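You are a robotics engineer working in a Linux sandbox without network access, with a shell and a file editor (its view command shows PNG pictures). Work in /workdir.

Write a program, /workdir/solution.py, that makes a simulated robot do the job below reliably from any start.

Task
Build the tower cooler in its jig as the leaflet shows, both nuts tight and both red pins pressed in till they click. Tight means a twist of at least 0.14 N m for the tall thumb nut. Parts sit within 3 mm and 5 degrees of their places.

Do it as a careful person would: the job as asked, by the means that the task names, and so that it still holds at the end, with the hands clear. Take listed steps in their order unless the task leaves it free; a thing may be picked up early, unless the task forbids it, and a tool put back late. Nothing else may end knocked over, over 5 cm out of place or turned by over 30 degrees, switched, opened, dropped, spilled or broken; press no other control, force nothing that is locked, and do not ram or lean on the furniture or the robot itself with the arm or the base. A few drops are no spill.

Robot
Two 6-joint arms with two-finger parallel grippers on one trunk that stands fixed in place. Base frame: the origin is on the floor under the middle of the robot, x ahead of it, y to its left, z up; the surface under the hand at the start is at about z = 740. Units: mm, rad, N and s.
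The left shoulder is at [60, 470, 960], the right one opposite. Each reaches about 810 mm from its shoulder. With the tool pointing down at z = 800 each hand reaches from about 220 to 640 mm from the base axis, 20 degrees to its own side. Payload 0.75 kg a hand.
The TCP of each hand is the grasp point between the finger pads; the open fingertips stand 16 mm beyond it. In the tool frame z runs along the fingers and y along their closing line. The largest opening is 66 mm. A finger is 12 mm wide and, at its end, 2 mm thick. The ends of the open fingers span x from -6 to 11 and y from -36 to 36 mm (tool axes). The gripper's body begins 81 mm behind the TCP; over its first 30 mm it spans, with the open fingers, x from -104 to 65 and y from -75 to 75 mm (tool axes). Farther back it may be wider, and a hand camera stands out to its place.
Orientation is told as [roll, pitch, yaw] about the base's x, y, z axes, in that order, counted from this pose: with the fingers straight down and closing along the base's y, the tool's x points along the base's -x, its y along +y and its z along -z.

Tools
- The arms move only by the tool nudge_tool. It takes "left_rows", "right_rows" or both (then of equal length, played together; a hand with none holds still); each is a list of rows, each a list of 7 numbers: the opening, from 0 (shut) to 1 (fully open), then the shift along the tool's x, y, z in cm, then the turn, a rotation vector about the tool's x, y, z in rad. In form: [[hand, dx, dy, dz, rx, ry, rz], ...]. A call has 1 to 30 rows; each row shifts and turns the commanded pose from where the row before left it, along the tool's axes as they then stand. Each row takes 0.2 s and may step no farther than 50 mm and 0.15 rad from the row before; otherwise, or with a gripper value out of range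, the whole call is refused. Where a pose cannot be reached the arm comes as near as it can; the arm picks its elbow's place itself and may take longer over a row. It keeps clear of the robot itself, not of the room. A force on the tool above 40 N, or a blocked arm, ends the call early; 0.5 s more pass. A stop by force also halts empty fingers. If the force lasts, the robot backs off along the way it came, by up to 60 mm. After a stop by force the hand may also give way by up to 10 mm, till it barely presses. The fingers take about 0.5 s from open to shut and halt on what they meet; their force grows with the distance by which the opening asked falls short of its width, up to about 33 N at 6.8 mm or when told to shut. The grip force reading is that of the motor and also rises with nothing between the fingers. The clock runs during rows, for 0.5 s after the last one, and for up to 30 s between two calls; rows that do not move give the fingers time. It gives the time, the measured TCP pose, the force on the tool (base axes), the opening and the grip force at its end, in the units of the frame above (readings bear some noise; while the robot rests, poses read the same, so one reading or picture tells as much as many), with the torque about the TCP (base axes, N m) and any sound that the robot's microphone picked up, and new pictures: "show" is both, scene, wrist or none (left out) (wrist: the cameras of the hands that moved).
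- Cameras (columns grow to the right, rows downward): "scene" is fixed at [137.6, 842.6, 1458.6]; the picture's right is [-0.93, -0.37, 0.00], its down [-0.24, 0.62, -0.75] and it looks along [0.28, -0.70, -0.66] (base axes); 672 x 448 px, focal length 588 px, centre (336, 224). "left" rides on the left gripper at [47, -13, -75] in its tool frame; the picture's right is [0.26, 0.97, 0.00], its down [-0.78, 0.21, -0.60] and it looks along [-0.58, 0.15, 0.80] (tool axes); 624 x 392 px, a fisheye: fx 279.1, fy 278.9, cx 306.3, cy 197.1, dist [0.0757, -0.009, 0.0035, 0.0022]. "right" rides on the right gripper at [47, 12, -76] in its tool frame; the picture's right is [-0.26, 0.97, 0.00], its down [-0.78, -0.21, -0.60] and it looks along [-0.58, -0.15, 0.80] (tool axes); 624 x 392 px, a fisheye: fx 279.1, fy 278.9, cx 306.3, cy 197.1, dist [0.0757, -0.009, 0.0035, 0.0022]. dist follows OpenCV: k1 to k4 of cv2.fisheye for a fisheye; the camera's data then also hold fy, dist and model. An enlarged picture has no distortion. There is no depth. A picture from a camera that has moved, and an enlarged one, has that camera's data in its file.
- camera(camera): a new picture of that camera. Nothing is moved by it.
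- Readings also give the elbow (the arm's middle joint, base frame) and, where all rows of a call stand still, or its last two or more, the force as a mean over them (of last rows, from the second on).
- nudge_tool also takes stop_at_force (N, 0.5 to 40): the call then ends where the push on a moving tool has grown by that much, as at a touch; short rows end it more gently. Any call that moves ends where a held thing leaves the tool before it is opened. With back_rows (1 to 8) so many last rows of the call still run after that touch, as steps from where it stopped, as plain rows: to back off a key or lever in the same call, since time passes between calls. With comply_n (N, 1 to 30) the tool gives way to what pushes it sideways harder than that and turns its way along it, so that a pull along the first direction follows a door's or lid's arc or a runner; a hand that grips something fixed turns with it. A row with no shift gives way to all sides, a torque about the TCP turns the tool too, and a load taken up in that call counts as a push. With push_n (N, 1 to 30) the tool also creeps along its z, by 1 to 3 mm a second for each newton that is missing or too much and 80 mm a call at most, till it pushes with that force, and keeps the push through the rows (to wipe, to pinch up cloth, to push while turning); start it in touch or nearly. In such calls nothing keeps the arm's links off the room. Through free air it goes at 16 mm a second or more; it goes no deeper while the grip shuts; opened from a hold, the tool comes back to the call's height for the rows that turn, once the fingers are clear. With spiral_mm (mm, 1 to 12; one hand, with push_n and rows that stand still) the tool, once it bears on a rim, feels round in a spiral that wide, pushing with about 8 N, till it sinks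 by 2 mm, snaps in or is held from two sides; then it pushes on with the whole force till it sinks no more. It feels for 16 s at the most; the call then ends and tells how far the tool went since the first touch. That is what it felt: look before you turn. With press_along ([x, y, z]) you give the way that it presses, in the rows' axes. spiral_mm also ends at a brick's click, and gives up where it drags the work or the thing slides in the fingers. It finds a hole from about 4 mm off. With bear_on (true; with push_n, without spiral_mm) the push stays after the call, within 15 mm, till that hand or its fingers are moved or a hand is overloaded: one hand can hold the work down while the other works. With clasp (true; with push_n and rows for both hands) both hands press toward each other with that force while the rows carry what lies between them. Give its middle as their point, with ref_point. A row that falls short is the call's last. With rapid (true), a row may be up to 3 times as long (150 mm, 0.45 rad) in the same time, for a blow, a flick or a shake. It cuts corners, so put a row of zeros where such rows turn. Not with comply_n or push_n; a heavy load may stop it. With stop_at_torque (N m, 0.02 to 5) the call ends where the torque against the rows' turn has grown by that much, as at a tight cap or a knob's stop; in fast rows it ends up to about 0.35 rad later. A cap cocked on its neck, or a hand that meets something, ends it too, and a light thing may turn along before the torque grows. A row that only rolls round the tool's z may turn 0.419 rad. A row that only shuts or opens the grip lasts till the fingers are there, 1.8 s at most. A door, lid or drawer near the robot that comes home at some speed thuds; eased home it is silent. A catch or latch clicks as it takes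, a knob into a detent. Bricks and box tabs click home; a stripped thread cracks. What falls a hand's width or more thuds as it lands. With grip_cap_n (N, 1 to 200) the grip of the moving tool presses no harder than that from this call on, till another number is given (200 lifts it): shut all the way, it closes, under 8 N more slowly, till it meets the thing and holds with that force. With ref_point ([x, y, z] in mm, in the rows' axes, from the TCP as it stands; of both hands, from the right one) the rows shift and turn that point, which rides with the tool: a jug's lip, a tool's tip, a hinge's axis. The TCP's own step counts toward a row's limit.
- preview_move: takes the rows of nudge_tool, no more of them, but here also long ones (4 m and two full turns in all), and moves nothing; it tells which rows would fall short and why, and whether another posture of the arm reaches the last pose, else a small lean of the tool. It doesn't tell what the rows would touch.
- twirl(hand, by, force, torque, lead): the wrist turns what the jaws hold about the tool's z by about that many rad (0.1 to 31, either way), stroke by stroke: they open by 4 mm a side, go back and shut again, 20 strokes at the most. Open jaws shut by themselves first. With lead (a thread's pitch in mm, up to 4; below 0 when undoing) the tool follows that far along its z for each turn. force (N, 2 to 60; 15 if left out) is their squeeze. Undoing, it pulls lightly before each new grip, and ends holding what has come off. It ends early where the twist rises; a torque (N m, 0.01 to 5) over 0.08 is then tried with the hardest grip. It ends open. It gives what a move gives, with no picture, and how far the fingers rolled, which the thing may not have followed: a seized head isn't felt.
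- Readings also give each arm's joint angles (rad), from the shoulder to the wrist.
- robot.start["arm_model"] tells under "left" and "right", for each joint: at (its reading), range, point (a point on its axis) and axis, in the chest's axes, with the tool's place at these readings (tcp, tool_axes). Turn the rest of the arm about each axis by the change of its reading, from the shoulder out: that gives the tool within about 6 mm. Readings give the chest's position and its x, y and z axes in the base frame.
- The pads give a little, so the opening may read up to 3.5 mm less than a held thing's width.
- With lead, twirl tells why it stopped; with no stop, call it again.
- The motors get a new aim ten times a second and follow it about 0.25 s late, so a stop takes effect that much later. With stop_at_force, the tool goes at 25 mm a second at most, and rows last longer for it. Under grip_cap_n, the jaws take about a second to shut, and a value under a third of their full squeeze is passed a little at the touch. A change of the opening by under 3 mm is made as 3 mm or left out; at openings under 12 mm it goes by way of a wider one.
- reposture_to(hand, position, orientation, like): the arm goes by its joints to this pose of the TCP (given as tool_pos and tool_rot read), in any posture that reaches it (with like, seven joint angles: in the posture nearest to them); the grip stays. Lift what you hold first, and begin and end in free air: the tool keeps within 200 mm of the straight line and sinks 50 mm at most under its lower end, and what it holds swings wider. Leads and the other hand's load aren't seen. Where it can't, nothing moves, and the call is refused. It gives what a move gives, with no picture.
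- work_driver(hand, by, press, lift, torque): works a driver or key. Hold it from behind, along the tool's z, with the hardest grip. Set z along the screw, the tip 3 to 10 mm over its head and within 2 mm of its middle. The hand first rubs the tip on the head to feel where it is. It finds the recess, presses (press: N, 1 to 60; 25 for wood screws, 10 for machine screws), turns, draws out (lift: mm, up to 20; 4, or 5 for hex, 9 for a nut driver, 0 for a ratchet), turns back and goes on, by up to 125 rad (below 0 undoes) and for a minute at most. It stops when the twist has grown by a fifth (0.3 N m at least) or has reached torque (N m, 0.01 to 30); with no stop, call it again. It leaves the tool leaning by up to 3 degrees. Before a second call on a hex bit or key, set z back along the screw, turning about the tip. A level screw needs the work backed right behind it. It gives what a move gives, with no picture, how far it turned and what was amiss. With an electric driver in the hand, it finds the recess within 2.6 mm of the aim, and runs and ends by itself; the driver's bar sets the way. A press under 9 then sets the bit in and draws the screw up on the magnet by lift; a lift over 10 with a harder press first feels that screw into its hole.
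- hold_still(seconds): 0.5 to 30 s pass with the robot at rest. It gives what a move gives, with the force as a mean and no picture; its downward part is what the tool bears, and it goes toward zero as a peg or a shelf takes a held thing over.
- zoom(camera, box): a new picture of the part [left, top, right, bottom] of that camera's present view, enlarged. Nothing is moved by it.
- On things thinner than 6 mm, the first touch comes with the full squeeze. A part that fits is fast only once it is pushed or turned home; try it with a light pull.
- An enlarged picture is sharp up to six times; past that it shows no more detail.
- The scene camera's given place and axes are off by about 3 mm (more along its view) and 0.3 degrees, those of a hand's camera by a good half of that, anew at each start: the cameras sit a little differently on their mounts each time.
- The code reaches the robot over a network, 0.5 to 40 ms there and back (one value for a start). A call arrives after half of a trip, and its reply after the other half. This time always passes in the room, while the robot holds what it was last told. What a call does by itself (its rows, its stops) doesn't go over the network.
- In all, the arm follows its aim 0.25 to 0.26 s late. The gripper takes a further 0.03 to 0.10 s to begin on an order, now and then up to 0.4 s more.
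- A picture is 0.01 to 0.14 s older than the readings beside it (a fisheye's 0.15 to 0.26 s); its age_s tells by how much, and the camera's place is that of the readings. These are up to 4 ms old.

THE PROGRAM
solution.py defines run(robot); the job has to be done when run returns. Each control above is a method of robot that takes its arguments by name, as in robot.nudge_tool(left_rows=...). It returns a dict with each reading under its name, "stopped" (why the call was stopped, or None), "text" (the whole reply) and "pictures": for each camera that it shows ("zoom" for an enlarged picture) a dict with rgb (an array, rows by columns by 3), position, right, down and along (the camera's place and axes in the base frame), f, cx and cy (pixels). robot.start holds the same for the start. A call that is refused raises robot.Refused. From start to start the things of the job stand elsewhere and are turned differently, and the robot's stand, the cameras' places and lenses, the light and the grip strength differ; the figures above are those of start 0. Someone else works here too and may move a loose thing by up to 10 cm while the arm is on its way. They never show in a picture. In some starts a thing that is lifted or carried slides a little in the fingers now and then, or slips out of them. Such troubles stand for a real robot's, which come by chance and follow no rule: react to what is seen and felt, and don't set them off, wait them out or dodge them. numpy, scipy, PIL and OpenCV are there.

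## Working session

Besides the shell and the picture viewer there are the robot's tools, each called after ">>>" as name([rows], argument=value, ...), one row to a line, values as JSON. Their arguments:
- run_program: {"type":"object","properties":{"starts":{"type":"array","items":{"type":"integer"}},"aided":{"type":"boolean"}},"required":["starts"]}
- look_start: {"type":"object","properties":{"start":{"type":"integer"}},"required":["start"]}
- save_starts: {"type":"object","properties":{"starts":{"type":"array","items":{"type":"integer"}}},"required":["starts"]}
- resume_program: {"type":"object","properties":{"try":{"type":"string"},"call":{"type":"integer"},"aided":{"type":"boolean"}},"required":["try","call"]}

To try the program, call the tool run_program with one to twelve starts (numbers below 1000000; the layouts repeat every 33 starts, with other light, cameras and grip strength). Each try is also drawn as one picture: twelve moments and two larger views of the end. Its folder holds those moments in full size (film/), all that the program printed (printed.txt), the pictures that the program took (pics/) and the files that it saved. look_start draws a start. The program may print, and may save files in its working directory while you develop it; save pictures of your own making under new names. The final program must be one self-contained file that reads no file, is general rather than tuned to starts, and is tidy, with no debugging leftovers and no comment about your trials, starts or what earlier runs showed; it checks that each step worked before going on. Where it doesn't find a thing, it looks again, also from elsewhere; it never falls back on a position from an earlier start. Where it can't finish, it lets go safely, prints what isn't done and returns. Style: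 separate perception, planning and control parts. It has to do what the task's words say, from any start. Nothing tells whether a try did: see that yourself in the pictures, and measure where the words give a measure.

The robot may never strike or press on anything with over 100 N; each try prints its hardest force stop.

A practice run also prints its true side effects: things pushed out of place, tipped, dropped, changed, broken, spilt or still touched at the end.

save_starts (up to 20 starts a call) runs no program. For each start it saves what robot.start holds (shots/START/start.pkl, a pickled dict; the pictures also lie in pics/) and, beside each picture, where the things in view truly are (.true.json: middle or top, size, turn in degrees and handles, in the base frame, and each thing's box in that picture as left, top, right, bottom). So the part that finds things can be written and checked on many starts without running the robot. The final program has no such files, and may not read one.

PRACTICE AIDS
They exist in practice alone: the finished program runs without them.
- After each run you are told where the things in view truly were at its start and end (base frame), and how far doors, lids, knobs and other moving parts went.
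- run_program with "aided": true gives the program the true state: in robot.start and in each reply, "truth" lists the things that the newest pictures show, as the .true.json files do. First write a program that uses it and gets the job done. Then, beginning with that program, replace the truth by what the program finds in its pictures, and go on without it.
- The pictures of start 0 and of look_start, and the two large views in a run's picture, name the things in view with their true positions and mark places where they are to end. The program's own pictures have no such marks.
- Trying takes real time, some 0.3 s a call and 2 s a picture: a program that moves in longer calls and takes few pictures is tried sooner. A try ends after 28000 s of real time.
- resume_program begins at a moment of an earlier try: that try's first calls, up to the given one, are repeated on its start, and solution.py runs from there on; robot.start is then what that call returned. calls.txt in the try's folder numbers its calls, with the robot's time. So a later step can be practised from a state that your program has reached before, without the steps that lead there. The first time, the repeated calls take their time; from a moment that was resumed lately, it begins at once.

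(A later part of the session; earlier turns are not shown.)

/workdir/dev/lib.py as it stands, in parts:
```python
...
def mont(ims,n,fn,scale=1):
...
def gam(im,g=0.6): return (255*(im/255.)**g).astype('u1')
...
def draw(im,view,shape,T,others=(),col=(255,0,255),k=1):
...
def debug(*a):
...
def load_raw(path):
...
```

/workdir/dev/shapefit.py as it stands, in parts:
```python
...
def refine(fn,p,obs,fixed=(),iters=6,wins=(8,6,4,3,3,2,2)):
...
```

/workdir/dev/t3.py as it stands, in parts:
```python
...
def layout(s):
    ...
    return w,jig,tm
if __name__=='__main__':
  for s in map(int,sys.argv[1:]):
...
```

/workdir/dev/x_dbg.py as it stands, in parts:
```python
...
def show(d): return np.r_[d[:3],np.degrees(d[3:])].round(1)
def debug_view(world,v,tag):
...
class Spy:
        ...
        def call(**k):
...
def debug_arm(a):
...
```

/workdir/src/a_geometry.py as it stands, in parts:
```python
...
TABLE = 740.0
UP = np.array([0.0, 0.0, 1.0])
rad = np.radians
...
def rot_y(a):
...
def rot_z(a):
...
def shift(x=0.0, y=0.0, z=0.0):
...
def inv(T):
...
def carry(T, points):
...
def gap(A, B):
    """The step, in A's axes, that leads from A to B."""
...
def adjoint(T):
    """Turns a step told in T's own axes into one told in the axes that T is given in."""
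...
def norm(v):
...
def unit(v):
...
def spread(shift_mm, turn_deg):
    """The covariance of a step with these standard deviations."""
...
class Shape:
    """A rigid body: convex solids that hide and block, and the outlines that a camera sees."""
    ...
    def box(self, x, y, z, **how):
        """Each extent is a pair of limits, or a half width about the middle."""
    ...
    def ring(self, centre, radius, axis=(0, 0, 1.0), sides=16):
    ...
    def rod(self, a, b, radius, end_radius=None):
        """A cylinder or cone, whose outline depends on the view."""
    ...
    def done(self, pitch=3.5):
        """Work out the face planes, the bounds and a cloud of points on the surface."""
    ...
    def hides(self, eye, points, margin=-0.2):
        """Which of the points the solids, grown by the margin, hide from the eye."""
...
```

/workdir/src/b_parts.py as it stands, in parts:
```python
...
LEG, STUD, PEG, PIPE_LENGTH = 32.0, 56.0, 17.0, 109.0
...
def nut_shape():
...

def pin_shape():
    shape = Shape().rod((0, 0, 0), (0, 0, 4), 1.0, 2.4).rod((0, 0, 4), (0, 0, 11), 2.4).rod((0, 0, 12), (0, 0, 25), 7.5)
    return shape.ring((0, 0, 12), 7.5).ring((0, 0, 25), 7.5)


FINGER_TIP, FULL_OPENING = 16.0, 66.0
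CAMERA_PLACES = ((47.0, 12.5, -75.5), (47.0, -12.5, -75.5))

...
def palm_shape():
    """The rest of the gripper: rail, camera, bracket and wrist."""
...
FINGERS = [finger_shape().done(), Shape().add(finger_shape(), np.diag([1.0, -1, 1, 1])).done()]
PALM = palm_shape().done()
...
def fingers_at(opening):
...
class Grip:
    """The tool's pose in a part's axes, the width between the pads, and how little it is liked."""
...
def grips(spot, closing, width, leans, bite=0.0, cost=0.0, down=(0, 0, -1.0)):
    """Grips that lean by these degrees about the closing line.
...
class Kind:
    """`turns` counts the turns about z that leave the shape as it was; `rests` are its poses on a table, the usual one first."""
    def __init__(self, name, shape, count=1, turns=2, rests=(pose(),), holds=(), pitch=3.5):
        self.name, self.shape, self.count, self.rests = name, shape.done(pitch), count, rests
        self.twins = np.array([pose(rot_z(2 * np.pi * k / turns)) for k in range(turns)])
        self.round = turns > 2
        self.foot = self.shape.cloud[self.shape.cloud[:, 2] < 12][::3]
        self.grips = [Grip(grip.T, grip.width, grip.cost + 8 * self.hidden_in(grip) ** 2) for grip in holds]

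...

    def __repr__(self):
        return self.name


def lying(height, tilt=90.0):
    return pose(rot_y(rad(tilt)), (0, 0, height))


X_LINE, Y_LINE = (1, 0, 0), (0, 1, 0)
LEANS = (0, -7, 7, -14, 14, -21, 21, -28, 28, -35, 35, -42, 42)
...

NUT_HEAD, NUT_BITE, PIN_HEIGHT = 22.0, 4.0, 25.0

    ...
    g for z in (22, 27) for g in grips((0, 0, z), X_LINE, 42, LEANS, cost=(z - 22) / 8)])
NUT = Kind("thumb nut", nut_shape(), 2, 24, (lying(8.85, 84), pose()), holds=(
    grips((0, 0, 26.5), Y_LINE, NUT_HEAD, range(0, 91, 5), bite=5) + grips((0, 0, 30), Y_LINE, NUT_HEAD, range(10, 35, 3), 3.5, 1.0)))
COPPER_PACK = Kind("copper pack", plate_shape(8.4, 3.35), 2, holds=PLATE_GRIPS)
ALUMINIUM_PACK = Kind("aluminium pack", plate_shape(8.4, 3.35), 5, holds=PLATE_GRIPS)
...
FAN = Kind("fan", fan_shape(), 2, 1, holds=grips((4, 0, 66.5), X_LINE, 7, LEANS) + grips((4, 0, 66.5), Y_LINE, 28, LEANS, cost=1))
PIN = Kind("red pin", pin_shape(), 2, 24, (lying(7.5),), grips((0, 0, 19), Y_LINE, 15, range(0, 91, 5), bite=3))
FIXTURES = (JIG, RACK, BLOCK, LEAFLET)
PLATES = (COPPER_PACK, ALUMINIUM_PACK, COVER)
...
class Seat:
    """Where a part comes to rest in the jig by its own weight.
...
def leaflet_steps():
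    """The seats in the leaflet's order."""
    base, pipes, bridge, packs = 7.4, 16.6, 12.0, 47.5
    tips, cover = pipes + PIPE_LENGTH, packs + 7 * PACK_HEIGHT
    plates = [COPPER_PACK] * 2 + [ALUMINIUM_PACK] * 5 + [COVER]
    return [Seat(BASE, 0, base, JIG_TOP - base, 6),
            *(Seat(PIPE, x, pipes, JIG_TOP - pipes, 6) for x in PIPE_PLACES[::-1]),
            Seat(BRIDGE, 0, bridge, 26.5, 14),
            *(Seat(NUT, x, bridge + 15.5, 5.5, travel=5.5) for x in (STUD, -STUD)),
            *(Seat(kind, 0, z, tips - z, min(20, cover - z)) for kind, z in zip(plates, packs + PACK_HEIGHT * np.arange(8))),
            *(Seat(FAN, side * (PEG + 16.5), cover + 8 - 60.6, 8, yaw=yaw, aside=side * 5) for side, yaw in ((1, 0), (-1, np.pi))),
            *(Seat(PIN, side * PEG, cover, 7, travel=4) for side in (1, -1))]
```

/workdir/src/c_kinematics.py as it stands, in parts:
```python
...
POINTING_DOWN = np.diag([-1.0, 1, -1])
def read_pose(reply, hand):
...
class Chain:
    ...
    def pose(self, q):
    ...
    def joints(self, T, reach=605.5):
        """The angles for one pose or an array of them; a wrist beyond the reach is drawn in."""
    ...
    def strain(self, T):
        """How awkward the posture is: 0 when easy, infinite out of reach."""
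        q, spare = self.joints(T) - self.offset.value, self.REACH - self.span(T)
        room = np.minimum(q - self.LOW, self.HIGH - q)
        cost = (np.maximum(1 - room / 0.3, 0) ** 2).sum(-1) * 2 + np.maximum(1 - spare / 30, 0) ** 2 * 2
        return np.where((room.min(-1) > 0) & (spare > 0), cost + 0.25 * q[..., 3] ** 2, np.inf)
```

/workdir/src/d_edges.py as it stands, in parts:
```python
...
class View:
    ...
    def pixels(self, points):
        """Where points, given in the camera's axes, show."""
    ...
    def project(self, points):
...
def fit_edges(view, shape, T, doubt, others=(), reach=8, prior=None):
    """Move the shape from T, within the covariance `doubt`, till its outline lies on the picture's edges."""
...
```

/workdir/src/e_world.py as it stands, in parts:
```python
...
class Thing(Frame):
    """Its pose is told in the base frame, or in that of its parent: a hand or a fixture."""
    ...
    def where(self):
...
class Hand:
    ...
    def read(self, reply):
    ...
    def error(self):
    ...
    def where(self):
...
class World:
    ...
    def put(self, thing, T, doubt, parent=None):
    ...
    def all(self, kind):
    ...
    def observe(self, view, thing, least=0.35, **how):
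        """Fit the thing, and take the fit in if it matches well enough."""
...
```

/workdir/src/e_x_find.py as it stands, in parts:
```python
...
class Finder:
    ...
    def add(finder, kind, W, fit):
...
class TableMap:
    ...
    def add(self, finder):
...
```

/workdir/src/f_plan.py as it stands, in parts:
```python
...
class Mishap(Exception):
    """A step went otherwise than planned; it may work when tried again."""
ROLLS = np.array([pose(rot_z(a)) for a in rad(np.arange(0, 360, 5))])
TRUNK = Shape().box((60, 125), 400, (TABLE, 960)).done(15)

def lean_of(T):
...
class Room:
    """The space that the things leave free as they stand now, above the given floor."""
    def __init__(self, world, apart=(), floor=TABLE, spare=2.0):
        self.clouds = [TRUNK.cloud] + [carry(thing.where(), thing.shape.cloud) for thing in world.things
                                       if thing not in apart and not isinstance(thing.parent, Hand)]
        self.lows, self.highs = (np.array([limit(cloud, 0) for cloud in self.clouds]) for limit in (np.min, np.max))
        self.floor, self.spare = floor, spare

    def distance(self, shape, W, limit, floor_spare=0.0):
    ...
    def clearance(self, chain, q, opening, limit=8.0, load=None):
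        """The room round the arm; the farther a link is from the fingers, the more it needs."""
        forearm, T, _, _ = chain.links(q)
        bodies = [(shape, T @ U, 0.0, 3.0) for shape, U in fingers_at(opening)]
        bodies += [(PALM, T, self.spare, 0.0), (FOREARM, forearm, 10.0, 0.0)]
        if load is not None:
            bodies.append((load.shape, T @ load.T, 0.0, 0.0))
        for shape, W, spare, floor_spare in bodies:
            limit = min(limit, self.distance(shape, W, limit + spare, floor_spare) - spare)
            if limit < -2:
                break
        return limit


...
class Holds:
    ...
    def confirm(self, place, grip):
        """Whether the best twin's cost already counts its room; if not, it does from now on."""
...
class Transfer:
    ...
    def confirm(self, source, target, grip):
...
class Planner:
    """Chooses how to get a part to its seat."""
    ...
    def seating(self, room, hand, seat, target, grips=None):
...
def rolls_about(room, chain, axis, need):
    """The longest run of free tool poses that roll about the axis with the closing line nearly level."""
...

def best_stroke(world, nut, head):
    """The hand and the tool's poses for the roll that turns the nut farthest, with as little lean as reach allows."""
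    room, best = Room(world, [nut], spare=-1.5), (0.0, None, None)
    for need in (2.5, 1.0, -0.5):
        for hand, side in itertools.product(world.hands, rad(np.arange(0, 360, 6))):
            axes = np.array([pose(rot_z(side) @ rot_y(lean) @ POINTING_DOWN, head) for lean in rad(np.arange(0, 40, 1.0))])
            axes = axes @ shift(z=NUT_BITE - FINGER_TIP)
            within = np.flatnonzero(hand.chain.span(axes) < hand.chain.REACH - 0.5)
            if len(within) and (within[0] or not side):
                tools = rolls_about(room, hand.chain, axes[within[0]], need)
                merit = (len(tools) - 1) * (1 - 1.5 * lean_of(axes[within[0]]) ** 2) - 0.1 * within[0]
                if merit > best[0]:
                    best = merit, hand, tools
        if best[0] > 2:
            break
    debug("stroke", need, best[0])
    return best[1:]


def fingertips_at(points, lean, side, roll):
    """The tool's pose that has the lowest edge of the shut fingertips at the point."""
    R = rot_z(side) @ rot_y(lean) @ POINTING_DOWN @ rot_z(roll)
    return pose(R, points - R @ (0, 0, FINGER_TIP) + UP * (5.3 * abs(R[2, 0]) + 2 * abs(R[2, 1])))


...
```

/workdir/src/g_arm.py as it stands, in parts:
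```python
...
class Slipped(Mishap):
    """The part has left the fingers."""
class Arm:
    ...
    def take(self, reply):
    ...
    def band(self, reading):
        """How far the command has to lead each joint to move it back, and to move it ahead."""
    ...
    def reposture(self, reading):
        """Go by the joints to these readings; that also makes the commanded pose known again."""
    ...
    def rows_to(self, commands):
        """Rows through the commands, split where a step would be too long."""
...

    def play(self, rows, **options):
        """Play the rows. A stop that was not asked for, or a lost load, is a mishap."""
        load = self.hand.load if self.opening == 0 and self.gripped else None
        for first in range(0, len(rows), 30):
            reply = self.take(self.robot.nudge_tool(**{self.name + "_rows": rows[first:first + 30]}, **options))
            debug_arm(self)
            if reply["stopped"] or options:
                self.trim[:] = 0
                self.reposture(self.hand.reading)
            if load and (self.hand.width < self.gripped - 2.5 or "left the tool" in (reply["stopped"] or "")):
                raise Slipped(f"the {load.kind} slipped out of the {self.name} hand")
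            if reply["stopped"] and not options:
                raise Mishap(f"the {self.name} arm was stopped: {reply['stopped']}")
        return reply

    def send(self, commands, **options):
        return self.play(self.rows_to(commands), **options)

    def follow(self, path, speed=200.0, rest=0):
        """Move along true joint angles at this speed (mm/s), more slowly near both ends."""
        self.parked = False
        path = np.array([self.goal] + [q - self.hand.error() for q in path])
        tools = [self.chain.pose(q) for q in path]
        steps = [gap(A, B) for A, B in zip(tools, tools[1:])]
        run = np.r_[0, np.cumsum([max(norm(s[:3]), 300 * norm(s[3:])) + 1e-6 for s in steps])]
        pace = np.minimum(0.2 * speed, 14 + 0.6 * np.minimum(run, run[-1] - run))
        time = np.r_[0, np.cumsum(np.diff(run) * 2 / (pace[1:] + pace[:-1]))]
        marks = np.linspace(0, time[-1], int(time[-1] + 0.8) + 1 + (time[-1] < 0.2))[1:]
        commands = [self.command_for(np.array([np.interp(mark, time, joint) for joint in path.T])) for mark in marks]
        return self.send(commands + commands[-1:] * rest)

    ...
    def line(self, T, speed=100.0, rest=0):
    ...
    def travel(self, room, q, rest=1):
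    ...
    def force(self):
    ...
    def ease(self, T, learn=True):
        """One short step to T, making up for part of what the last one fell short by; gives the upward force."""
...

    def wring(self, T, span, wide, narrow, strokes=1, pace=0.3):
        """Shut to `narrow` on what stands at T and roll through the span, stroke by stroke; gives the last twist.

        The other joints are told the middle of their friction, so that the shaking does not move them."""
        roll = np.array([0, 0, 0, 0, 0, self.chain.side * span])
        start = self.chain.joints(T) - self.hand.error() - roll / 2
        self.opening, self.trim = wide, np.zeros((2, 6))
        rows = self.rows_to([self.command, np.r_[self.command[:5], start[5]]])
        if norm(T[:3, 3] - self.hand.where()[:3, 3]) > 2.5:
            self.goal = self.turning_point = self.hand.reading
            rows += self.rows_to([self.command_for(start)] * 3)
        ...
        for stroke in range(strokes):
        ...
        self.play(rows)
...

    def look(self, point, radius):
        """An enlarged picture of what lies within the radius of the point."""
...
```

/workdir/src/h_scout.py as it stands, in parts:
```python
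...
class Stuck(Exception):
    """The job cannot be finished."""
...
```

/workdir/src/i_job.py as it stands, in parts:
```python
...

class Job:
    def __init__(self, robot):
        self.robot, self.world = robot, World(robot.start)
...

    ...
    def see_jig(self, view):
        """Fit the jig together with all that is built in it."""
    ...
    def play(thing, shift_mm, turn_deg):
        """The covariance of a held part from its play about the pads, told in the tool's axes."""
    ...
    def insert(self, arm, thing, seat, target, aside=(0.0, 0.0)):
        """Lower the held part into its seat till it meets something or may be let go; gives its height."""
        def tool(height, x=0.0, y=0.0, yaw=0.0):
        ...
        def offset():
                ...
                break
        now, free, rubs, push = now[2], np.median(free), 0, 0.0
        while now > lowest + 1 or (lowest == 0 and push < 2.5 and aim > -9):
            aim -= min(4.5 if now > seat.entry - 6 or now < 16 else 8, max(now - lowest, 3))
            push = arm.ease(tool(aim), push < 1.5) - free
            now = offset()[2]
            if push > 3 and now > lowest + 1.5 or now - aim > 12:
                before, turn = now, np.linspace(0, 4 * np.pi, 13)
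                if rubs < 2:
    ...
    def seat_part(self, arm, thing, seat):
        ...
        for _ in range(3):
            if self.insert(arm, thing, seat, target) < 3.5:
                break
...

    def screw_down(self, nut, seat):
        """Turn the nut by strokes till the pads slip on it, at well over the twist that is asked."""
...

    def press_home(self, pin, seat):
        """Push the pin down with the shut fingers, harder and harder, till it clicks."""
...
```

```bash
cd /workdir/dev; ./lg 020 4; python3 - <<'EOF'
from lib import *
ims=[]
for f in sorted(glob.glob('../runs/020_start4/raw/*.pkl')):
    v=load_raw(f); T=min((T for k,T,p in v.things if k is PIN),key=lambda T:norm(v.pixels(carry(T,PIN.shape.middle))-312))
    c=v.pixels(carry(T,PIN.shape.middle)).round().astype(int)
    im=draw(gam(v.rgb,.7).copy(),v,PIN.shape,T,col=(0,255,0)); im=np.pad(im,((200,200),(200,200),(0,0)))
    ims.append(im[c[1]+200-170:c[1]+200+170,c[0]+200-170:c[0]+200+170])
mont(ims,4,'../v/m.png')
EOF
```

```text
[200 0] RESUMED 14
[202 247] [ 267.61 -270.23 747.3 ] 0.3944509285699949
[204 252] [ 266.68 -271.5 747.35] 0.28576135105933165
[206 255] [ 267.28 -270.51 747.32] 0.2914074366646439
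[208 261] [ 267.28 -270.51 747.32] 0.167823574203011
[210 265] [ 481.72 -231.58 747.41] 0.22491547164367467
[212 270] [ 481.17 -231.53 747.29] 0.299816995139954
[214 272] [ 482.72 -230.22 746.97] 0.36236261371714035
```

View /workdir/v/m.png

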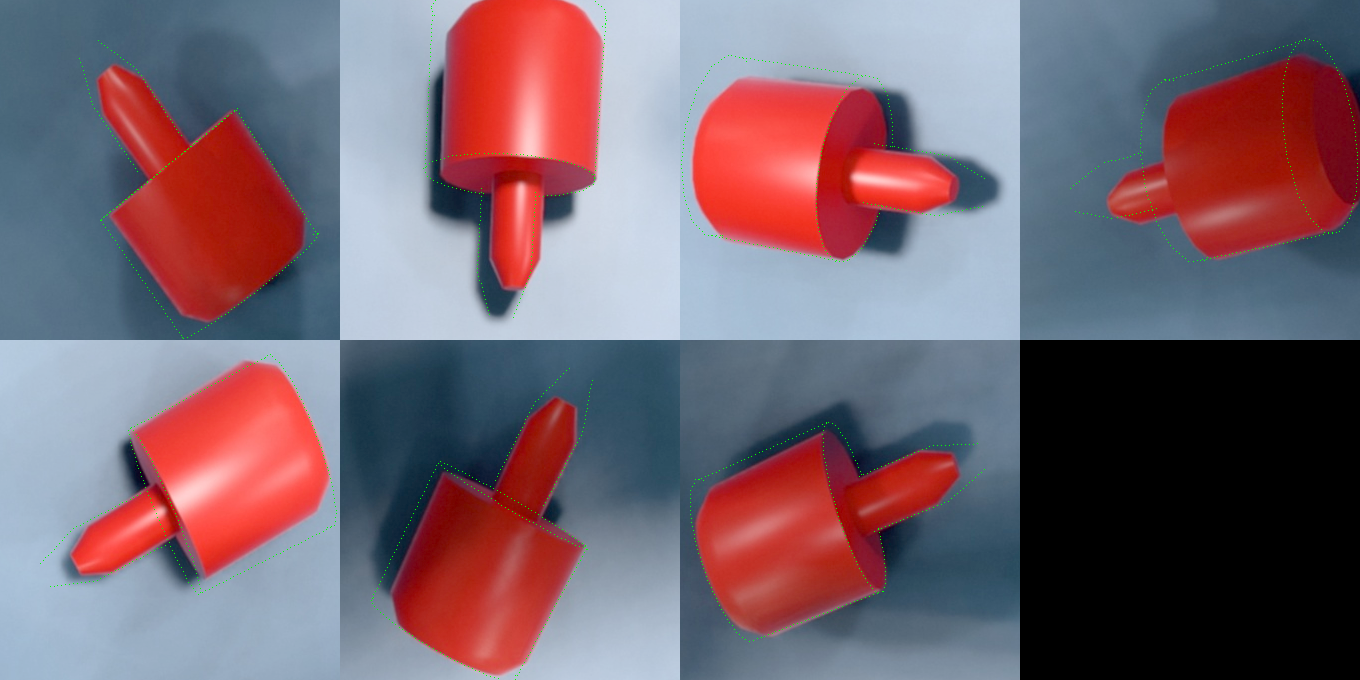

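```bash
cd /workdir/dev; cat > fitpin.py <<'EOF'
from lib import *
from scipy.optimize import least_squares
def pin(p):
    s=Shape().rod((0,0,0),(0,0,p['t']),p['rt'],p['rs']).rod((0,0,p['t']),(0,0,p['z0']),p['rs']).rod((0,0,p['z0']),(0,0,p['z1']),p['r']).rod((0,0,p['z1']),(0,0,p['z2']),p['r'],p['r2'])
    return s.ring((0,0,p['z0']),p['r'],sides=24).ring((0,0,p['z2']),p['r2'],sides=24).ring((0,0,0),p['rt'],sides=8)
p=dict(t=2.8,rt=.8,rs=2.2,z0=10,z1=21,z2=23,r=6.6,r2=5)
V=[]
for f in sorted(glob.glob('../runs/020_start4/raw/*.pkl')):
    v=load_raw(f); T=min((T for k,T,_ in v.things if k is PIN),key=lambda T:norm(v.pixels(carry(T,PIN.shape.middle))-312))
    im=v.rgb.astype(float); red=((im[...,0]>1.5*im[...,2])&(im[...,0]>1.4*im[...,1])).astype('u1')
    cs=max(cv2.findContours(red,0,1)[0],key=cv2.contourArea)[:,0].astype(float)
    V.append((v,v.at@T,cs[::6]))
def resid(x):
    q=dict(zip(p,x)); out=[]
    prof=[(0,q['rt']),(q['t'],q['rs']),(q['z0'],q['rs'])],[(q['z0'],q['r']),(q['z1'],q['r']),(q['z2'],q['r2'])]
    a=np.linspace(0,2*np.pi,48,endpoint=False)
    for i,(v,W,cs) in enumerate(V):
        dx,dy,yaw=x[len(p)+3*i:len(p)+3*i+3]
        Wn=pose(rot_z(np.arctan2(W[1,2],W[0,2])+yaw)@rot_y(np.pi/2),(W[0,3]+dx,W[1,3]+dy,740+q['r'])); d=[]
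        for pr in prof:
            P=np.concatenate([np.c_[r*np.cos(a),r*np.sin(a),z+0*a] for z,r in pr]); uv=v.project(carry(Wn,P)); e=ConvexHull(uv).equations
            d.append((cs@e[:,:2].T+e[:,2]).max(1))
        out.append(np.minimum(*d)+.5)
    return np.concatenate(out)
r=least_squares(resid,np.r_[list(p.values()),np.zeros(3*len(V))],loss='soft_l1',diff_step=None,x_scale=np.r_[np.ones(len(p)),np.tile([1,1,.1],len(V))])
print(dict(zip(p,r.x.round(2))),np.sqrt(np.mean(r.fun**2)))
EOF
python3 fitpin.py
```

```text
{'t': np.float64(4.41), 'rt': np.float64(0.0), 'rs': np.float64(2.33), 'z0': np.float64(11.37), 'z1': np.float64(22.39), 'z2': np.float64(24.53), 'r': np.float64(6.94), 'r2': np.float64(5.39)} 1.6906014784290284
```

```bash
cd /workdir/dev; cat >> fitpin.py <<'EOF'
import shapefit
q=dict(zip(p,r.x)); obs=[]
for i,(v,W,cs) in enumerate(V):
    dx,dy,yaw=r.x[len(p)+3*i:len(p)+3*i+3]
    Wn=pose(rot_z(np.arctan2(W[1,2],W[0,2])+yaw)@rot_y(np.pi/2),(W[0,3]+dx,W[1,3]+dy,740+q['r']))
    obs.append(dict(view=v,T=inv(v.at)@Wn@shift(z=1.4)))
q=dict(t=3,rt=.9,rs=2.33,z0=10,z1=21,z2=23.1,r=6.94,r2=5.39)
q=shapefit.refine(pin,q,obs,fixed=('r',),wins=(12,8,6,4,3,3,3)); print({k:round(float(x),2) for k,x in q.items()})
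ims=[]; S=pin(q).done()
for o in obs:
    v=o['view']; f=fit_edges(v,S,o['T'],spread(3,3)); W=v.at@f.T; print(round(f.score,2),carry(W,(0,0,16))-(0,0,740),np.degrees(np.arccos(W[2,2])))
    c=v.pixels(carry(f.T,S.middle)).round().astype(int); im=np.pad(draw(gam(v.rgb,.7).copy(),v,S,f.T,col=(0,255,0)),((200,200),(200,200),(0,0)))
    ims.append(im[c[1]+200-150:c[1]+200+150,c[0]+200-150:c[0]+200+150])
mont(ims[:4],4,'../v/m.png')
EOF
python3 fitpin.py
```

```text
{'t': np.float64(4.41), 'rt': np.float64(0.0), 'rs': np.float64(2.33), 'z0': np.float64(11.37), 'z1': np.float64(22.39), 'z2': np.float64(24.53), 'r': np.float64(6.94), 'r2': np.float64(5.39)} 1.6906014784290284
{'t': 2.68, 'rt': 0.93, 'rs': 2.24, 'z0': 9.52, 'z1': 20.55, 'z2': 22.58, 'r': 6.94, 'r2': 5.45}
0.71 [ 264.34 -265.22    8.07] 90.40193141672994
0.77 [ 264.3  -265.49    5.31] 90.47404787685795
0.75 [ 263.5  -265.16    6.56] 90.52721146288378
0.74 [ 264.38 -263.75    6.66] 90.09210462636031
0.81 [ 485.49 -226.25    6.59] 90.04533694156542
0.75 [ 484.72 -226.43    7.56] 90.6040916102808
0.74 [ 485.9  -226.09   11.11] 89.91955903529497
```

View /workdir/v/m.png

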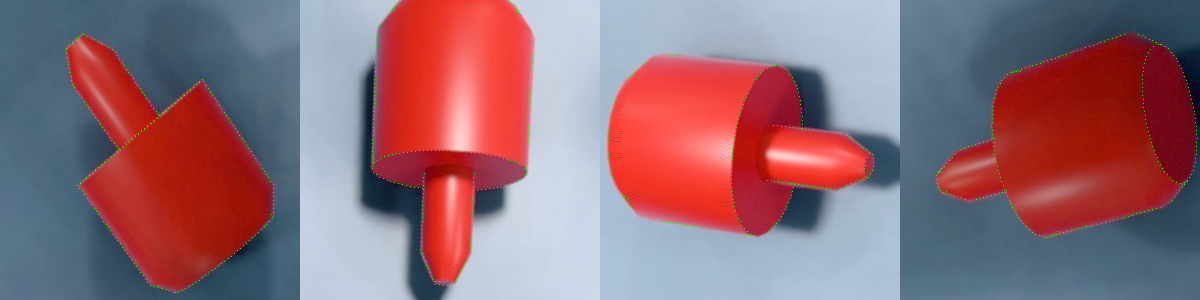

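```bash
cd /workdir; cat > dev/ed.py <<'EOF'
def sub(path, old, new):
    p='/workdir/src/'+path; s=open(p).read()
    assert s.count(old)==1,(s.count(old),old[:70]); open(p,'w').write(s.replace(old,new))
def cut(path, start, end, new):
    """Replace from `start` up to (not including) `end`; end=None means to the end of the file."""
    p='/workdir/src/'+path; s=open(p).read()
    assert s.count(start)==1,(s.count(start),start); a=s.index(start); b=len(s) if end is None else s.index(end,a+1)
    open(p,'w').write(s[:a]+new+s[b:])
EOF
cd dev; python3 - <<'EOF'
from ed import *
B='b_parts.py'
cut(B,'def pin_shape','FINGER_TIP, FULL','''def pin_shape():
    shape = Shape().rod((0, 0, 0), (0, 0, 2.7), 0.9, 2.25).rod((0, 0, 2.7), (0, 0, 9.5), 2.25)
    shape.rod((0, 0, 9.5), (0, 0, 20.6), 6.95).rod((0, 0, 20.6), (0, 0, 22.6), 6.95, 5.45)
    return shape.ring((0, 0, 9.5), 6.95).ring((0, 0, 22.6), 5.45)


''')
cut(B,'        self.grips = [Grip(grip.T','    def __repr__','''        self.grips = [Grip(grip.T, grip.width, grip.cost + self.blindness(grip)) for grip in holds]

    def blindness(self, grip):
        """How badly the hand's camera sees the held part: its foot hidden by the fingers, or a round one end on."""
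        hidden = [np.any([finger.hides(carry(inv(U), eye), carry(inv(grip.T @ U), self.foot), 1.0)
                          for finger, U in fingers_at(grip.width)], axis=0) for eye in CAMERA_PLACES]
        aside = np.arccos(abs(unit(carry(grip.T, CAMERA_PLACES[0]) - self.shape.middle)[2]))
        return 8 * np.mean(hidden) ** 2 + 12 * self.round * np.exp(-(aside / rad(32)) ** 2)

''')
cut(B,'def lying','X_LINE','''def lying(height):
    return pose(rot_y(rad(90)), (0, 0, height))


''')
sub(B,'X_LINE, Y_LINE = (1, 0, 0), (0, 1, 0)','X_LINE, Y_LINE, Z_LINE = np.eye(3)')
sub(B,'NUT_HEAD, NUT_BITE, PIN_HEIGHT = 22.0, 4.0, 25.0','NUT_HEAD, PIN_HEIGHT = 22.0, 22.6')
cut(B,'NUT = Kind','COPPER_PACK =','''NUT = Kind("thumb nut", nut_shape(), 2, 24, (lying(10.9), pose()), holds=(
    grips((0, 0, 26.5), Y_LINE, NUT_HEAD, range(0, 136, 5), bite=5) + grips((0, 0, 30), Y_LINE, NUT_HEAD, range(10, 35, 3), 3.5, 1.0)
    + grips((0, 0, 16.5), Z_LINE, 33, [0], 4, 1.0, X_LINE)))
''')
cut(B,'PIN = Kind','FIXTURES =','''PIN = Kind("red pin", pin_shape(), 2, 24, (lying(6.9),), grips((0, 0, 16), Y_LINE, 14, range(0, 136, 5), bite=2.5), 2.5)
''')
sub(B,'''*(Seat(NUT, x, bridge + 15.5, 5.5, travel=5.5) for x in (STUD, -STUD)),''','''*(Seat(NUT, x, bridge + 15.5, 5.5, travel=5.5) for x in (-STUD, STUD)),''')
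sub(B,'''*(Seat(PIN, side * PEG, cover, 7, travel=4) for side in (1, -1))]''','''*(Seat(PIN, side * PEG, cover + 1.6, 6.5, travel=3) for side in (1, -1))]''')
sub('c_kinematics.py','np.maximum(1 - spare / 30, 0) ** 2 * 2','np.maximum(1 - spare / 30, 0) ** 3 * 6')

F='f_plan.py'
sub(F,'TRUNK = Shape().box((60, 125), 400, (TABLE, 960)).done(15)','''TRUNK = Shape().box((0, 177), 600, (TABLE, 845)).box((0, 140), (380, 560), (845, 960)).box((0, 140), (-560, -380), (845, 960)).done(50)
HAND_CLOUD = palm_shape().add(FINGERS[0], shift(y=FULL_OPENING / 2)).add(FINGERS[1], shift(y=-FULL_OPENING / 2)).done(16).cloud''')
cut(F,'        self.clouds = [TRUNK','        self.floor, self','''        self.clouds = [carry(thing.where(), thing.shape.cloud) for thing in world.things
                       if thing not in apart and not isinstance(thing.parent, Hand)]
        self.lows, self.highs = (np.reshape([limit(cloud, 0) for cloud in self.clouds], (-1, 3)) for limit in (np.min, np.max))
''')
sub(F,'''        if load is not None:
            bodies.append((load.shape, T @ load.T, 0.0, 0.0))
''','''        limit = TRUNK.distance(carry(chain.pose(q - chain.offset.value), HAND_CLOUD), limit + 2) - 2
        if load is not None:
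            bodies.append((load.shape, T @ load.T, 0.0, 0.0))
            limit = TRUNK.distance(carry(T @ load.T, load.shape.corners), limit)
''')
cut(F,'def best_stroke','def fingertips_at','''def best_stroke(world, nut, foot):
    """The hand and the tool's poses for a long roll that turns the nut, with as little lean as reach allows.

    A deep grip well within reach is tried first, then ever tighter ones."""
    room, best = Room(world, [nut], spare=-1.5), (0.0, None, None)
    for height, reach, need, enough in ((26, 580, 2.5, 14), (30, 587, 2.5, 4), (30, 587, 1, 3), (30, 593, 1, 3), (31, 597, -0.5, 0)):
        for hand, side in itertools.product(world.hands, rad(np.arange(0, 360, 6))):
            axes = np.array([pose(rot_z(side) @ rot_y(lean) @ POINTING_DOWN, foot + height * UP) for lean in rad(np.arange(40))])
            axes = axes @ shift(z=4 - FINGER_TIP)
            within = np.flatnonzero(hand.chain.span(axes) < reach)
            if len(within) and (within[0] or not side):
                tools = rolls_about(room, hand.chain, axes[within[0]], need)
                merit = min(len(tools) - 1, 24) * (1 - 1.5 * lean_of(axes[within[0]]) ** 2 - 0.003 * within[0])
                if merit > best[0]:
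                    best = merit, hand, tools
        if best[0] > enough:
            break
    debug("stroke", height, reach, need, best[0])
    return best[1:]


''')

G='g_arm.py'
cut(G,'    def play(self','    def send','''    def play(self, rows):
        """Play the rows. A stop, a pose out of reach or a lost load is a mishap."""
        load = self.hand.load if self.opening == 0 and self.gripped else None
        for first in range(0, len(rows), 30):
            reply = self.take(self.robot.nudge_tool(**{self.name + "_rows": rows[first:first + 30]}))
            debug_arm(self)
            stop = reply["stopped"] or ("out of reach" in reply["text"] and "out of reach") or ""
            if stop:
                self.trim[:] = 0
                self.reposture(self.hand.reading)
            if load and (self.hand.width < self.gripped - 2.5 or "left the tool" in stop):
                raise Slipped(f"the {load.kind} slipped out of the {self.name} hand")
            if stop:
                raise Mishap(f"the {self.name} arm was stopped: {stop}")
        return reply

''')
cut(G,'    def send','    def follow','''    def send(self, commands):
        return self.play(self.rows_to(commands))

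''')
cut(G,'    def wring','    def look','''    def poise(self, T):
        """Tell each joint the middle of its friction at T, where rolling and gripping do not make it creep."""
        self.goal = self.turning_point = self.chain.joints(T) - self.hand.error()
        self.trim[:] = 0
        self.poised, self.drift = self.goal + self.band(self.goal).mean(0), np.zeros(6)

    def centre(self, T):
        """While poised, let the joints with little friction make up for part of the miss; gives that miss."""
        now, light = self.hand.where(), [0, 2, 3, 4]
        miss = carry(inv(now), carry(T, (0, 0, FINGER_TIP))) - (0, 0, FINGER_TIP)
        slopes = (adjoint(shift(z=-FINGER_TIP)) @ self.chain.slopes(self.hand.joints()))[:3, light]
        self.drift[light] = np.clip(self.drift[light] + 0.4 * np.linalg.pinv(slopes) @ miss, -rad(2), rad(2))
        debug("  centre", miss, np.degrees(self.drift), np.degrees(self.hand.reading - self.command))
        return norm(miss)

    def roll(self, opening, angle):
        """While poised, set the opening and then roll to this angle; gives the twist against rolling ahead."""
        aim = self.poised + self.drift + (0, 0, 0, 0, 0, self.chain.side * angle)
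        start = np.r_[aim[:5], self.command[5]]
        rows = self.rows_to([start]) if (start != self.command).any() else []
        if opening != self.opening:
            self.opening = opening
            rows += self.rows_to([start])
        self.goal = self.turning_point = np.r_[self.goal[:5], aim[5]]
        self.play(rows + self.rows_to([aim]))
        return -float(np.array(self.reply[self.name + "_torque"]) @ read_pose(self.reply, self.name)[:3, 2])

''')

J='i_job.py'
cut(J,'    def screw_down','    def press_home','''    def wring(self, arm, T, span):
        """Turn the nut at T by strokes; once it bears, by short ones in the hardest grip. Gives the last twist."""
        wide, turned, twist, short_strokes = NUT_HEAD + 6, 0.0, 0.0, 0
        arm.poise(T)
        for dry in range(8):
            arm.roll(wide, (-1) ** dry * min(span / 2, rad(20)))
            if arm.centre(T) < 1.5 and dry > 1:
                break
        while twist < TIGHT and turned < 11 * 2 * np.pi and short_strokes < 14:
            bearing = twist > 0.1 or (short_strokes and twist > 0.07)
            stroke, short_strokes = (min(span, rad(14)), short_strokes + 1) if bearing else (span, 0)
            arm.roll(wide, -stroke / 2)
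            arm.centre(T)
            parts = int(np.ceil(stroke / rad(31)))
            for part in range(1, parts + 1):
                twist = arm.roll(0.0 if bearing else NUT_HEAD - 4.5, stroke * (part / parts - 0.5))
                turned += stroke / parts
                debug("wrung", round(turned / 6.283, 2), round(twist, 3), arm.hand.width, arm.reply[arm.name + "_grasp_force"], arm.force())
                if arm.hand.width < NUT_HEAD - 4:
                    raise Mishap("the fingers have missed the nut")
                if twist > 0.1:
                    break
        arm.roll(wide, 0.0)
        return twist

    def screw_down(self, nut, seat):
        world, jig = self.world, self.jig
        hand, tools = best_stroke(world, nut, (jig.T @ seat.home)[:3, 3])
        if hand is None:
            raise Stuck("there is no room to turn a nut")
        span = rad(5) * (len(tools) - 1)
        middle, span = inv(jig.T) @ tools[0] @ pose(rot_z(span / 2)), min(span, rad(120))
        debug("screw", hand.name, np.degrees(span), np.degrees(lean_of(middle)))
        arm = self.scout.call(hand)
        arm.opening = NUT_HEAD + 6
        arm.travel(Room(world), arm.chain.joints(jig.T @ middle @ shift(z=-38)))
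        view = arm.look(nut.middle(), 60)
        self.see_jig(view)
        debug_view(world, view, "screw")
        for back in (26, 18, 11, 6, 2, 0):
            arm.ease(jig.T @ middle @ shift(z=-back), back < 18)
        twist = self.wring(arm, jig.T @ middle, span)
        arm.line(hand.where() @ shift(z=-35), 60)
        arm.line(shift(z=10) @ hand.where(), 60, rest=1)
        world.put(nut, seat.home, spread((0.3, 0.3, 3), 0.5), jig)
        view = arm.look(nut.middle(), 60)
        self.see_jig(view)
        fit = world.observe(view, nut)
        debug("screwed fit", round(fit.score, 2), fit.samples, show(gap(seat.home, nut.T)))
        debug_view(world, view, "screwed")
        if twist < TIGHT:
            raise Mishap("a nut has not become tight")

''')
sub(J,'''class Job:
''','''TIGHT = 0.24


class Job:
''')
cut(J,'        now, free, rubs, push = now[2]','                before, turn =','''        now, free, rubs, push = now[2], np.median(free), 0, 0.0
        while aim > -9 and now > lowest + (2.2 if push > 2.5 else 1 if lowest else -5):
            aim -= min(4.5 if now > seat.entry - 6 or now < 16 else 8, max(now - lowest, 3))
            push = arm.ease(tool(aim), push < 1.5) - free
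            now = offset()[2]
            if push > 3 and now > lowest + 2.2 or now - aim > 12:
''')
sub(J,'''            if self.insert(arm, thing, seat, target) < 3.5:''','''            if -3 < self.insert(arm, thing, seat, target) < min(3.5, 0.45 * seat.entry):''')
EOF
python3 t3.py 2 4 7 9 18 16 10 14 19
```

```text
2 [460. -50.] bas:r1 hea:r0 hea:r0 hea:r0 bri:r0 thu:r5 cop:r1 cop:l4 alu:r0 alu:l2 alu:l3 alu:l3 alu:r8 cov:l3 fan:r1 fan:Rr5 red:Rr7 red:r5 2.5s
4 [ 460. -100.] bas:r0 hea:r0 hea:r0 hea:r0 bri:r0 thu:r4 cop:r1 cop:Rl0 alu:r0 alu:r5 alu:l6 alu:l6 alu:l6 cov:l7 fan:r0 fan:r1 red:Rr7 red:r5 2.0s
7 [410.   0.] bas:r1 hea:r0 hea:r0 hea:r0 bri:r0 thu:r7 cop:l0 cop:l0 alu:l0 alu:l0 alu:l0 alu:l1 alu:r3 cov:l1 fan:r1 fan:r1 red:NONE red:Rr6 5.4s
9 [410. -50.] bas:r0 hea:r0 hea:r0 hea:r0 bri:r0 thu:Rl4 cop:l1 cop:l2 alu:l1 alu:l1 alu:l1 alu:l1 alu:l1 cov:l2 fan:r0 fan:r2 red:Rr7 red:r5 6.2s
18 [460.  50.] bas:r4 hea:r3 hea:r3 hea:r2 bri:r4 thu:NONE cop:l0 cop:l1 alu:l0 alu:l0 alu:l0 alu:l0 alu:l1 cov:l1 fan:r5 fan:r2 red:NONE red:Rr6 5.4s
16 [510.   0.] bas:r4 hea:r2 hea:r2 hea:r1 bri:l3 thu:r5 cop:l3 cop:l3 alu:l3 alu:l3 alu:r3 alu:l3 alu:l4 cov:l3 fan:r7 fan:r2 red:NONE red:Rr7 5.2s
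10 [460.   0.] bas:r2 hea:r1 hea:r1 hea:r0 bri:r1 thu:r5 cop:l1 cop:l1 alu:l1 alu:l1 alu:l1 alu:l1 alu:r5 cov:l2 fan:r2 fan:r1 red:NONE red:Rr6 3.9s
14 [ 460. -100.] bas:r0 hea:r0 hea:r0 hea:r0 bri:r0 thu:r7 cop:r0 cop:l6 alu:r0 alu:r3 alu:l6 alu:r6 alu:l6 cov:l6 fan:r0 fan:r0 red:Rr7 red:r5 1.9s
19 [410.   0.] bas:r1 hea:r0 hea:r0 hea:r0 bri:r0 thu:r6 cop:l0 cop:l0 alu:l0 alu:l0 alu:l0 alu:l0 alu:l2 cov:l1 fan:r1 fan:r1 red:NONE red:Rr6 4.9s
```

```bash
cd /workdir/dev; cat > t11.py <<'EOF'
from t3 import *
def upto(s,n):
    w,jig,tm=layout(s); pl=Planner(w,tm); S=leaflet_steps(); used=[]
    for seat in S[:n]:
        t=next((t for t in w.all(seat.kind) if t not in used),None) or Thing(seat.kind,None)
        w.put(t,seat.home,np.zeros((6,6)),jig); used.append(t)
    return w,jig,pl,S[n],used
def seat_table(s,n):
    w,jig,pl,seat,used=upto(s,n); room=Room(w)
    for h in w.hands:
        H=pl.seating(room,h,seat,jig.T@seat.T); out=[]
        for g,G in enumerate(seat.kind.grips):
            c0=H.cost[0,g].min()
            while np.isfinite(H.cost[0,g].min()) and not H.confirm(0,g): pass
            if np.isfinite(c0): out.append('%d%s:%.0f+%.0f'%(np.degrees(lean_of(G.T)).round(),'ab'[g%2],H.cost[0,g].min(),G.cost))
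        print(s,n,h.name,' '.join(out))
if __name__=='__main__':
    for s,n in ((7,17),(7,18),(16,17),(18,5),(18,6),(16,6)): seat_table(s,n)
EOF
python3 t11.py
```

```text
7 17 left 5a:inf+7 5b:inf+4 10a:1+9 10b:1+3 15a:1+10 15b:1+2 20a:1+11 20b:1+2 25a:1+12 25b:1+1 30a:2+12 30b:2+1 35a:2+11 35b:2+0 40a:3+10 40b:3+0 45a:4+9 45b:4+0 50a:5+7 50b:5+0 55a:6+6 55b:6+0 60a:7+5 60b:7+0 65a:8+3 65b:8+0 70a:9+2 70b:9+0 75a:inf+2 75b:inf+0
7 17 right 5a:inf+7 5b:inf+4 10a:2+9 10b:2+3 15a:1+10 15b:1+2 20a:1+11 20b:1+2 25a:2+12 25b:2+1 30a:2+12 30b:2+1 35a:3+11 35b:2+0 40a:3+10 40b:3+0 45a:4+9 45b:4+0 50a:5+7 50b:5+0 55a:6+6 55b:6+0 60a:7+5 60b:7+0 65a:8+3 65b:8+0 70a:9+2 70b:9+0 75a:inf+2 75b:inf+0
7 18 left 0a:6+6 0b:6+6 5a:2+7 5b:2+4 10a:1+9 10b:1+3 15a:1+10 15b:1+2 20a:1+11 20b:1+2 25a:2+12 25b:2+1 30a:2+12 30b:2+1 35a:2+11 35b:2+0 40a:3+10 40b:3+0 45a:3+9 45b:3+0 50a:4+7 50b:4+0 55a:5+6 55b:5+0 60a:6+5 60b:6+0 65a:7+3 65b:7+0 70a:9+2 70b:8+0 75a:inf+2 75b:inf+0
7 18 right 0a:6+6 0b:6+6 5a:2+7 5b:2+4 10a:1+9 10b:1+3 15a:1+10 15b:1+2 20a:1+11 20b:1+2 25a:2+12 25b:2+1 30a:2+12 30b:2+1 35a:2+11 35b:2+0 40a:3+10 40b:3+0 45a:4+9 45b:4+0 50a:4+7 50b:4+0 55a:5+6 55b:5+0 60a:6+5 60b:6+0 65a:7+3 65b:7+0 70a:9+2 70b:8+0 75a:inf+2 75b:inf+0
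16 17 left 25a:4+12 25b:4+1 30a:2+12 30b:2+1 35a:2+11 35b:2+0 40a:3+10 40b:2+0 45a:4+9 45b:3+0 50a:4+7 50b:4+0 55a:6+6 55b:6+0 60a:7+5 60b:7+0 65a:8+3 65b:7+0 70a:9+2 70b:8+0 75a:inf+2 75b:inf+0
16 17 right 25a:5+12 25b:4+1 30a:2+12 30b:2+1 35a:3+11 35b:2+0 40a:3+10 40b:2+0 45a:3+9 45b:3+0 50a:4+7 50b:4+0 55a:5+6 55b:5+0 60a:6+5 60b:6+0 65a:8+3 65b:7+0 70a:9+2 70b:8+0 75a:inf+2 75b:inf+0
18 5 left 0a:0+6 0b:0+6 5a:0+7 5b:0+5 10a:0+9 10b:0+3 15a:0+10 15b:0+2 20a:0+11 20b:0+2 25a:1+11 25b:1+1 30a:1+11 30b:1+1 35a:2+11 35b:2+0 40a:2+10 40b:2+0 45a:3+9 45b:3+0 50a:3+8 50b:3+0 55a:4+7 55b:4+0 60a:5+5 60b:5+0 65a:6+4 65b:6+0 70a:inf+3 70b:7+0 75a:inf+2 75b:9+0 10a:0+10 10b:0+5 13a:0+11 13b:0+4 16a:0+11 16b:0+4 19a:0+12 19b:0+3 22a:1+12 22b:1+3 25a:1+12 25b:1+2 28a:1+13 28b:1+2 31a:1+12 31b:1+2 34a:2+12 34b:2+2
18 5 right 10a:4+9 10b:3+3 15a:0+10 15b:0+2 20a:0+11 20b:0+2 25a:1+11 25b:1+1 30a:1+11 30b:1+1 35a:2+11 35b:2+0 40a:2+10 40b:2+0 45a:3+9 45b:3+0 50a:3+8 50b:3+0 55a:4+7 55b:4+0 60a:5+5 60b:5+0 65a:6+4 65b:6+0 70a:inf+3 70b:7+0 75a:inf+2 75b:9+0 10a:4+10 10b:3+5 13a:1+11 13b:1+4 16a:0+11 16b:0+4 19a:0+12 19b:0+3 22a:1+12 22b:1+3 25a:1+12 25b:1+2 28a:1+13 28b:1+2 31a:1+12 31b:1+2 34a:1+12 34b:1+2
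18 6 left 10a:3+9 10b:3+3 15a:1+10 15b:1+2 20a:1+11 20b:5+2 25a:2+11 25b:2+1 30a:2+11 30b:2+1 35a:2+11 35b:2+0 40a:2+10 40b:2+0 45a:3+9 45b:3+0 50a:4+8 50b:4+0 55a:5+7 55b:5+0 60a:6+5 60b:6+0 65a:inf+4 65b:7+0 70a:inf+3 70b:8+0 75a:inf+2 75b:9+0 10a:3+10 10b:2+5 13a:1+11 13b:1+4 16a:1+11 16b:2+4 19a:1+12 19b:2+3 22a:1+12 22b:3+3 25a:1+12 25b:2+2 28a:1+13 28b:2+2 31a:2+12 31b:2+2 34a:2+12 34b:2+2
18 6 right 30a:inf+11 30b:inf+1 35a:inf+11 35b:inf+0 40a:inf+10 40b:inf+0 45a:inf+9 45b:inf+0 50a:inf+8 50b:inf+0 55a:inf+7 55b:inf+0 60a:inf+5 60b:inf+0 65a:inf+4 65b:inf+0 70a:inf+3 70b:inf+0 75a:inf+2 75b:12+0 28a:inf+13 28b:inf+2 31a:6+12 31b:inf+2 34a:inf+12 34b:inf+2
16 6 left 30a:inf+11 30b:inf+1 35a:inf+11 35b:inf+0 40a:inf+10 40b:inf+0 45a:inf+9 45b:inf+0 50a:inf+8 50b:inf+0 55a:inf+7 55b:inf+0 60a:inf+5 60b:inf+0 65a:inf+4 65b:inf+0 70a:inf+3 70b:inf+0 75a:inf+2 75b:inf+0 28a:7+13 28b:inf+2 31a:5+12 31b:inf+2 34a:inf+12 34b:inf+2
16 6 right 30a:inf+11 30b:inf+1 35a:inf+11 35b:inf+0 40a:inf+10 40b:inf+0 45a:inf+9 45b:inf+0 50a:inf+8 50b:inf+0 55a:inf+7 55b:inf+0 60a:inf+5 60b:inf+0 65a:inf+4 65b:inf+0 70a:inf+3 70b:inf+0 75a:inf+2 75b:inf+0 28a:7+13 28b:inf+2 31a:5+12 31b:inf+2 34a:inf+12 34b:inf+2
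```

```bash
cd /workdir/dev; cat > t12.py <<'EOF'
from t11 import *
w,jig,pl,seat,used=upto(16,6); room=Room(w); h=w.hands[1]
H=pl.seating(room,h,seat,jig.T@seat.T)
for g in (18,19,22,23,24,25,26,27,28,29):
    G=seat.kind.grips[g]
    for k in range(24):
        if np.isfinite(H.cost[0,g,k]):
            T=H.tools[0,g,k]; q=h.chain.joints(T)
            d=[round(Room.distance(Room(w,[t for t in w.things if t is not o]),PALM,T,8),1) for o in w.things]
            f=[round(min(Room.distance(Room(w,[t for t in w.things if t is not o]),s,T@U,8) for s,U in fingers_at(28)),1) for o in w.things]
            print(round(np.degrees(lean_of(G.T))),'ab'[g%2],'dir %.0f'%np.degrees(np.arctan2(-T[1,2],-T[0,2])),'cost %.1f'%H.cost[0,g,k],'span %.0f'%h.chain.span(T),'palm',min(d),w.things[np.argmin(d)].kind,'fing',min(f),w.things[np.argmin(f)].kind)
EOF
python3 t12.py
```

```text
45 a dir 180 cost 6.3 span 590 palm -10.9 heat pipe fing -9.3 heat pipe
45 a dir -165 cost 2.9 span 563 palm -9.0 heat pipe fing -5.4 heat pipe
45 a dir -150 cost 2.9 span 546 palm -8.6 heat pipe fing 6.9 heat pipe
45 a dir -120 cost 2.7 span 550 palm -8.3 heat pipe fing -8.3 heat pipe
45 a dir -105 cost 3.1 span 570 palm 1.7 heat pipe fing -9.9 heat pipe
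45 b dir 180 cost 6.3 span 590 palm -10.9 heat pipe fing -9.3 heat pipe
45 b dir -165 cost 2.9 span 563 palm -9.0 heat pipe fing -5.4 heat pipe
45 b dir -150 cost 2.9 span 546 palm -8.6 heat pipe fing 6.9 heat pipe
45 b dir -135 cost 3.4 span 542 palm -10.8 heat pipe fing -0.7 heat pipe
45 b dir -120 cost 2.7 span 550 palm -8.3 heat pipe fing -8.3 heat pipe
45 b dir -105 cost 3.1 span 570 palm 1.7 heat pipe fing -9.9 heat pipe
55 a dir 180 cost 5.4 span 577 palm -11.4 heat pipe fing -9.3 heat pipe
55 a dir -165 cost 4.3 span 545 palm -11.5 heat pipe fing -5.5 heat pipe
55 a dir -150 cost 5.7 span 525 palm -11.4 heat pipe fing 7.0 heat pipe
55 a dir -120 cost 4.9 span 529 palm -5.4 heat pipe fing -9.2 heat pipe
55 a dir -105 cost 4.4 span 553 palm 4.3 pipe rack fing -9.9 heat pipe
55 a dir -90 cost 7.5 span 588 palm 4.1 pipe rack fing -1.4 heat pipe
55 b dir 180 cost 5.4 span 577 palm -11.4 heat pipe fing -9.3 heat pipe
55 b dir -165 cost 4.3 span 545 palm -11.5 heat pipe fing -5.5 heat pipe
55 b dir -150 cost 5.7 span 525 palm -11.4 heat pipe fing 7.0 heat pipe
55 b dir -120 cost 4.9 span 529 palm -5.4 heat pipe fing -9.2 heat pipe
55 b dir -105 cost 4.4 span 553 palm 6.4 heat pipe fing -9.9 heat pipe
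55 b dir -90 cost 7.5 span 588 palm 8 jig fing -1.4 heat pipe
60 a dir 180 cost 6.1 span 573 palm -8.6 heat pipe fing -9.3 heat pipe
60 a dir -165 cost 5.2 span 539 palm -11.1 heat pipe fing -5.5 heat pipe
60 a dir -150 cost 6.4 span 517 palm -11.1 heat pipe fing 7.0 heat pipe
60 a dir -120 cost 5.7 span 522 palm -2.5 heat pipe fing -9.2 heat pipe
60 a dir -105 cost 5.3 span 547 palm -5.6 pipe rack fing -10.0 heat pipe
60 b dir 180 cost 6.1 span 573 palm -11.5 thumb nut fing -9.3 heat pipe
60 b dir -165 cost 5.2 span 539 palm -11.1 heat pipe fing -5.5 heat pipe
60 b dir -150 cost 6.4 span 517 palm -11.1 heat pipe fing 6.9 heat pipe
60 b dir -120 cost 5.7 span 522 palm -2.5 heat pipe fing -9.2 heat pipe
60 b dir -105 cost 5.3 span 547 palm 8 jig fing -10.0 heat pipe
65 a dir 180 cost 7.1 span 570 palm -5.0 heat pipe fing -9.3 heat pipe
65 a dir -165 cost 6.2 span 534 palm -9.1 heat pipe fing -5.4 heat pipe
65 a dir -150 cost 6.9 span 511 palm -9.6 heat pipe fing 7.0 heat pipe
65 a dir -120 cost 6.5 span 516 palm 1.7 heat pipe fing -9.2 heat pipe
65 a dir -105 cost 6.3 span 543 palm -14.8 pipe rack fing -9.8 heat pipe
65 b dir 180 cost 7.1 span 570 palm -10.4 thumb nut fing -9.3 heat pipe
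65 b dir -165 cost 6.2 span 534 palm -9.1 heat pipe fing -5.4 heat pipe
65 b dir -150 cost 6.9 span 511 palm -9.6 heat pipe fing 7.0 heat pipe
65 b dir -120 cost 6.5 span 516 palm 1.7 heat pipe fing -9.2 heat pipe
65 b dir -105 cost 6.3 span 543 palm 8 jig fing -9.8 heat pipe
70 a dir 180 cost 8.3 span 569 palm -6.5 thumb nut fing -9.3 heat pipe
70 a dir -165 cost 7.3 span 531 palm -6.9 jig fing -5.6 heat pipe
70 a dir -150 cost 7.6 span 507 palm -6.7 heat pipe fing 6.2 bridge
70 a dir -120 cost 7.5 span 512 palm -2.8 jig fing -9.2 heat pipe
70 a dir -105 cost 7.4 span 540 palm -14.8 pipe rack fing -9.3 heat pipe
70 b dir 180 cost 8.3 span 569 palm -11.0 thumb nut fing -9.3 heat pipe
70 b dir -165 cost 7.3 span 531 palm -6.1 heat pipe fing -5.6 heat pipe
70 b dir -150 cost 7.6 span 507 palm -6.7 heat pipe fing 4.4 bridge
70 b dir -120 cost 7.5 span 512 palm 5.9 heat pipe fing -9.2 heat pipe
70 b dir -105 cost 7.4 span 540 palm 8 jig fing -9.3 heat pipe
```

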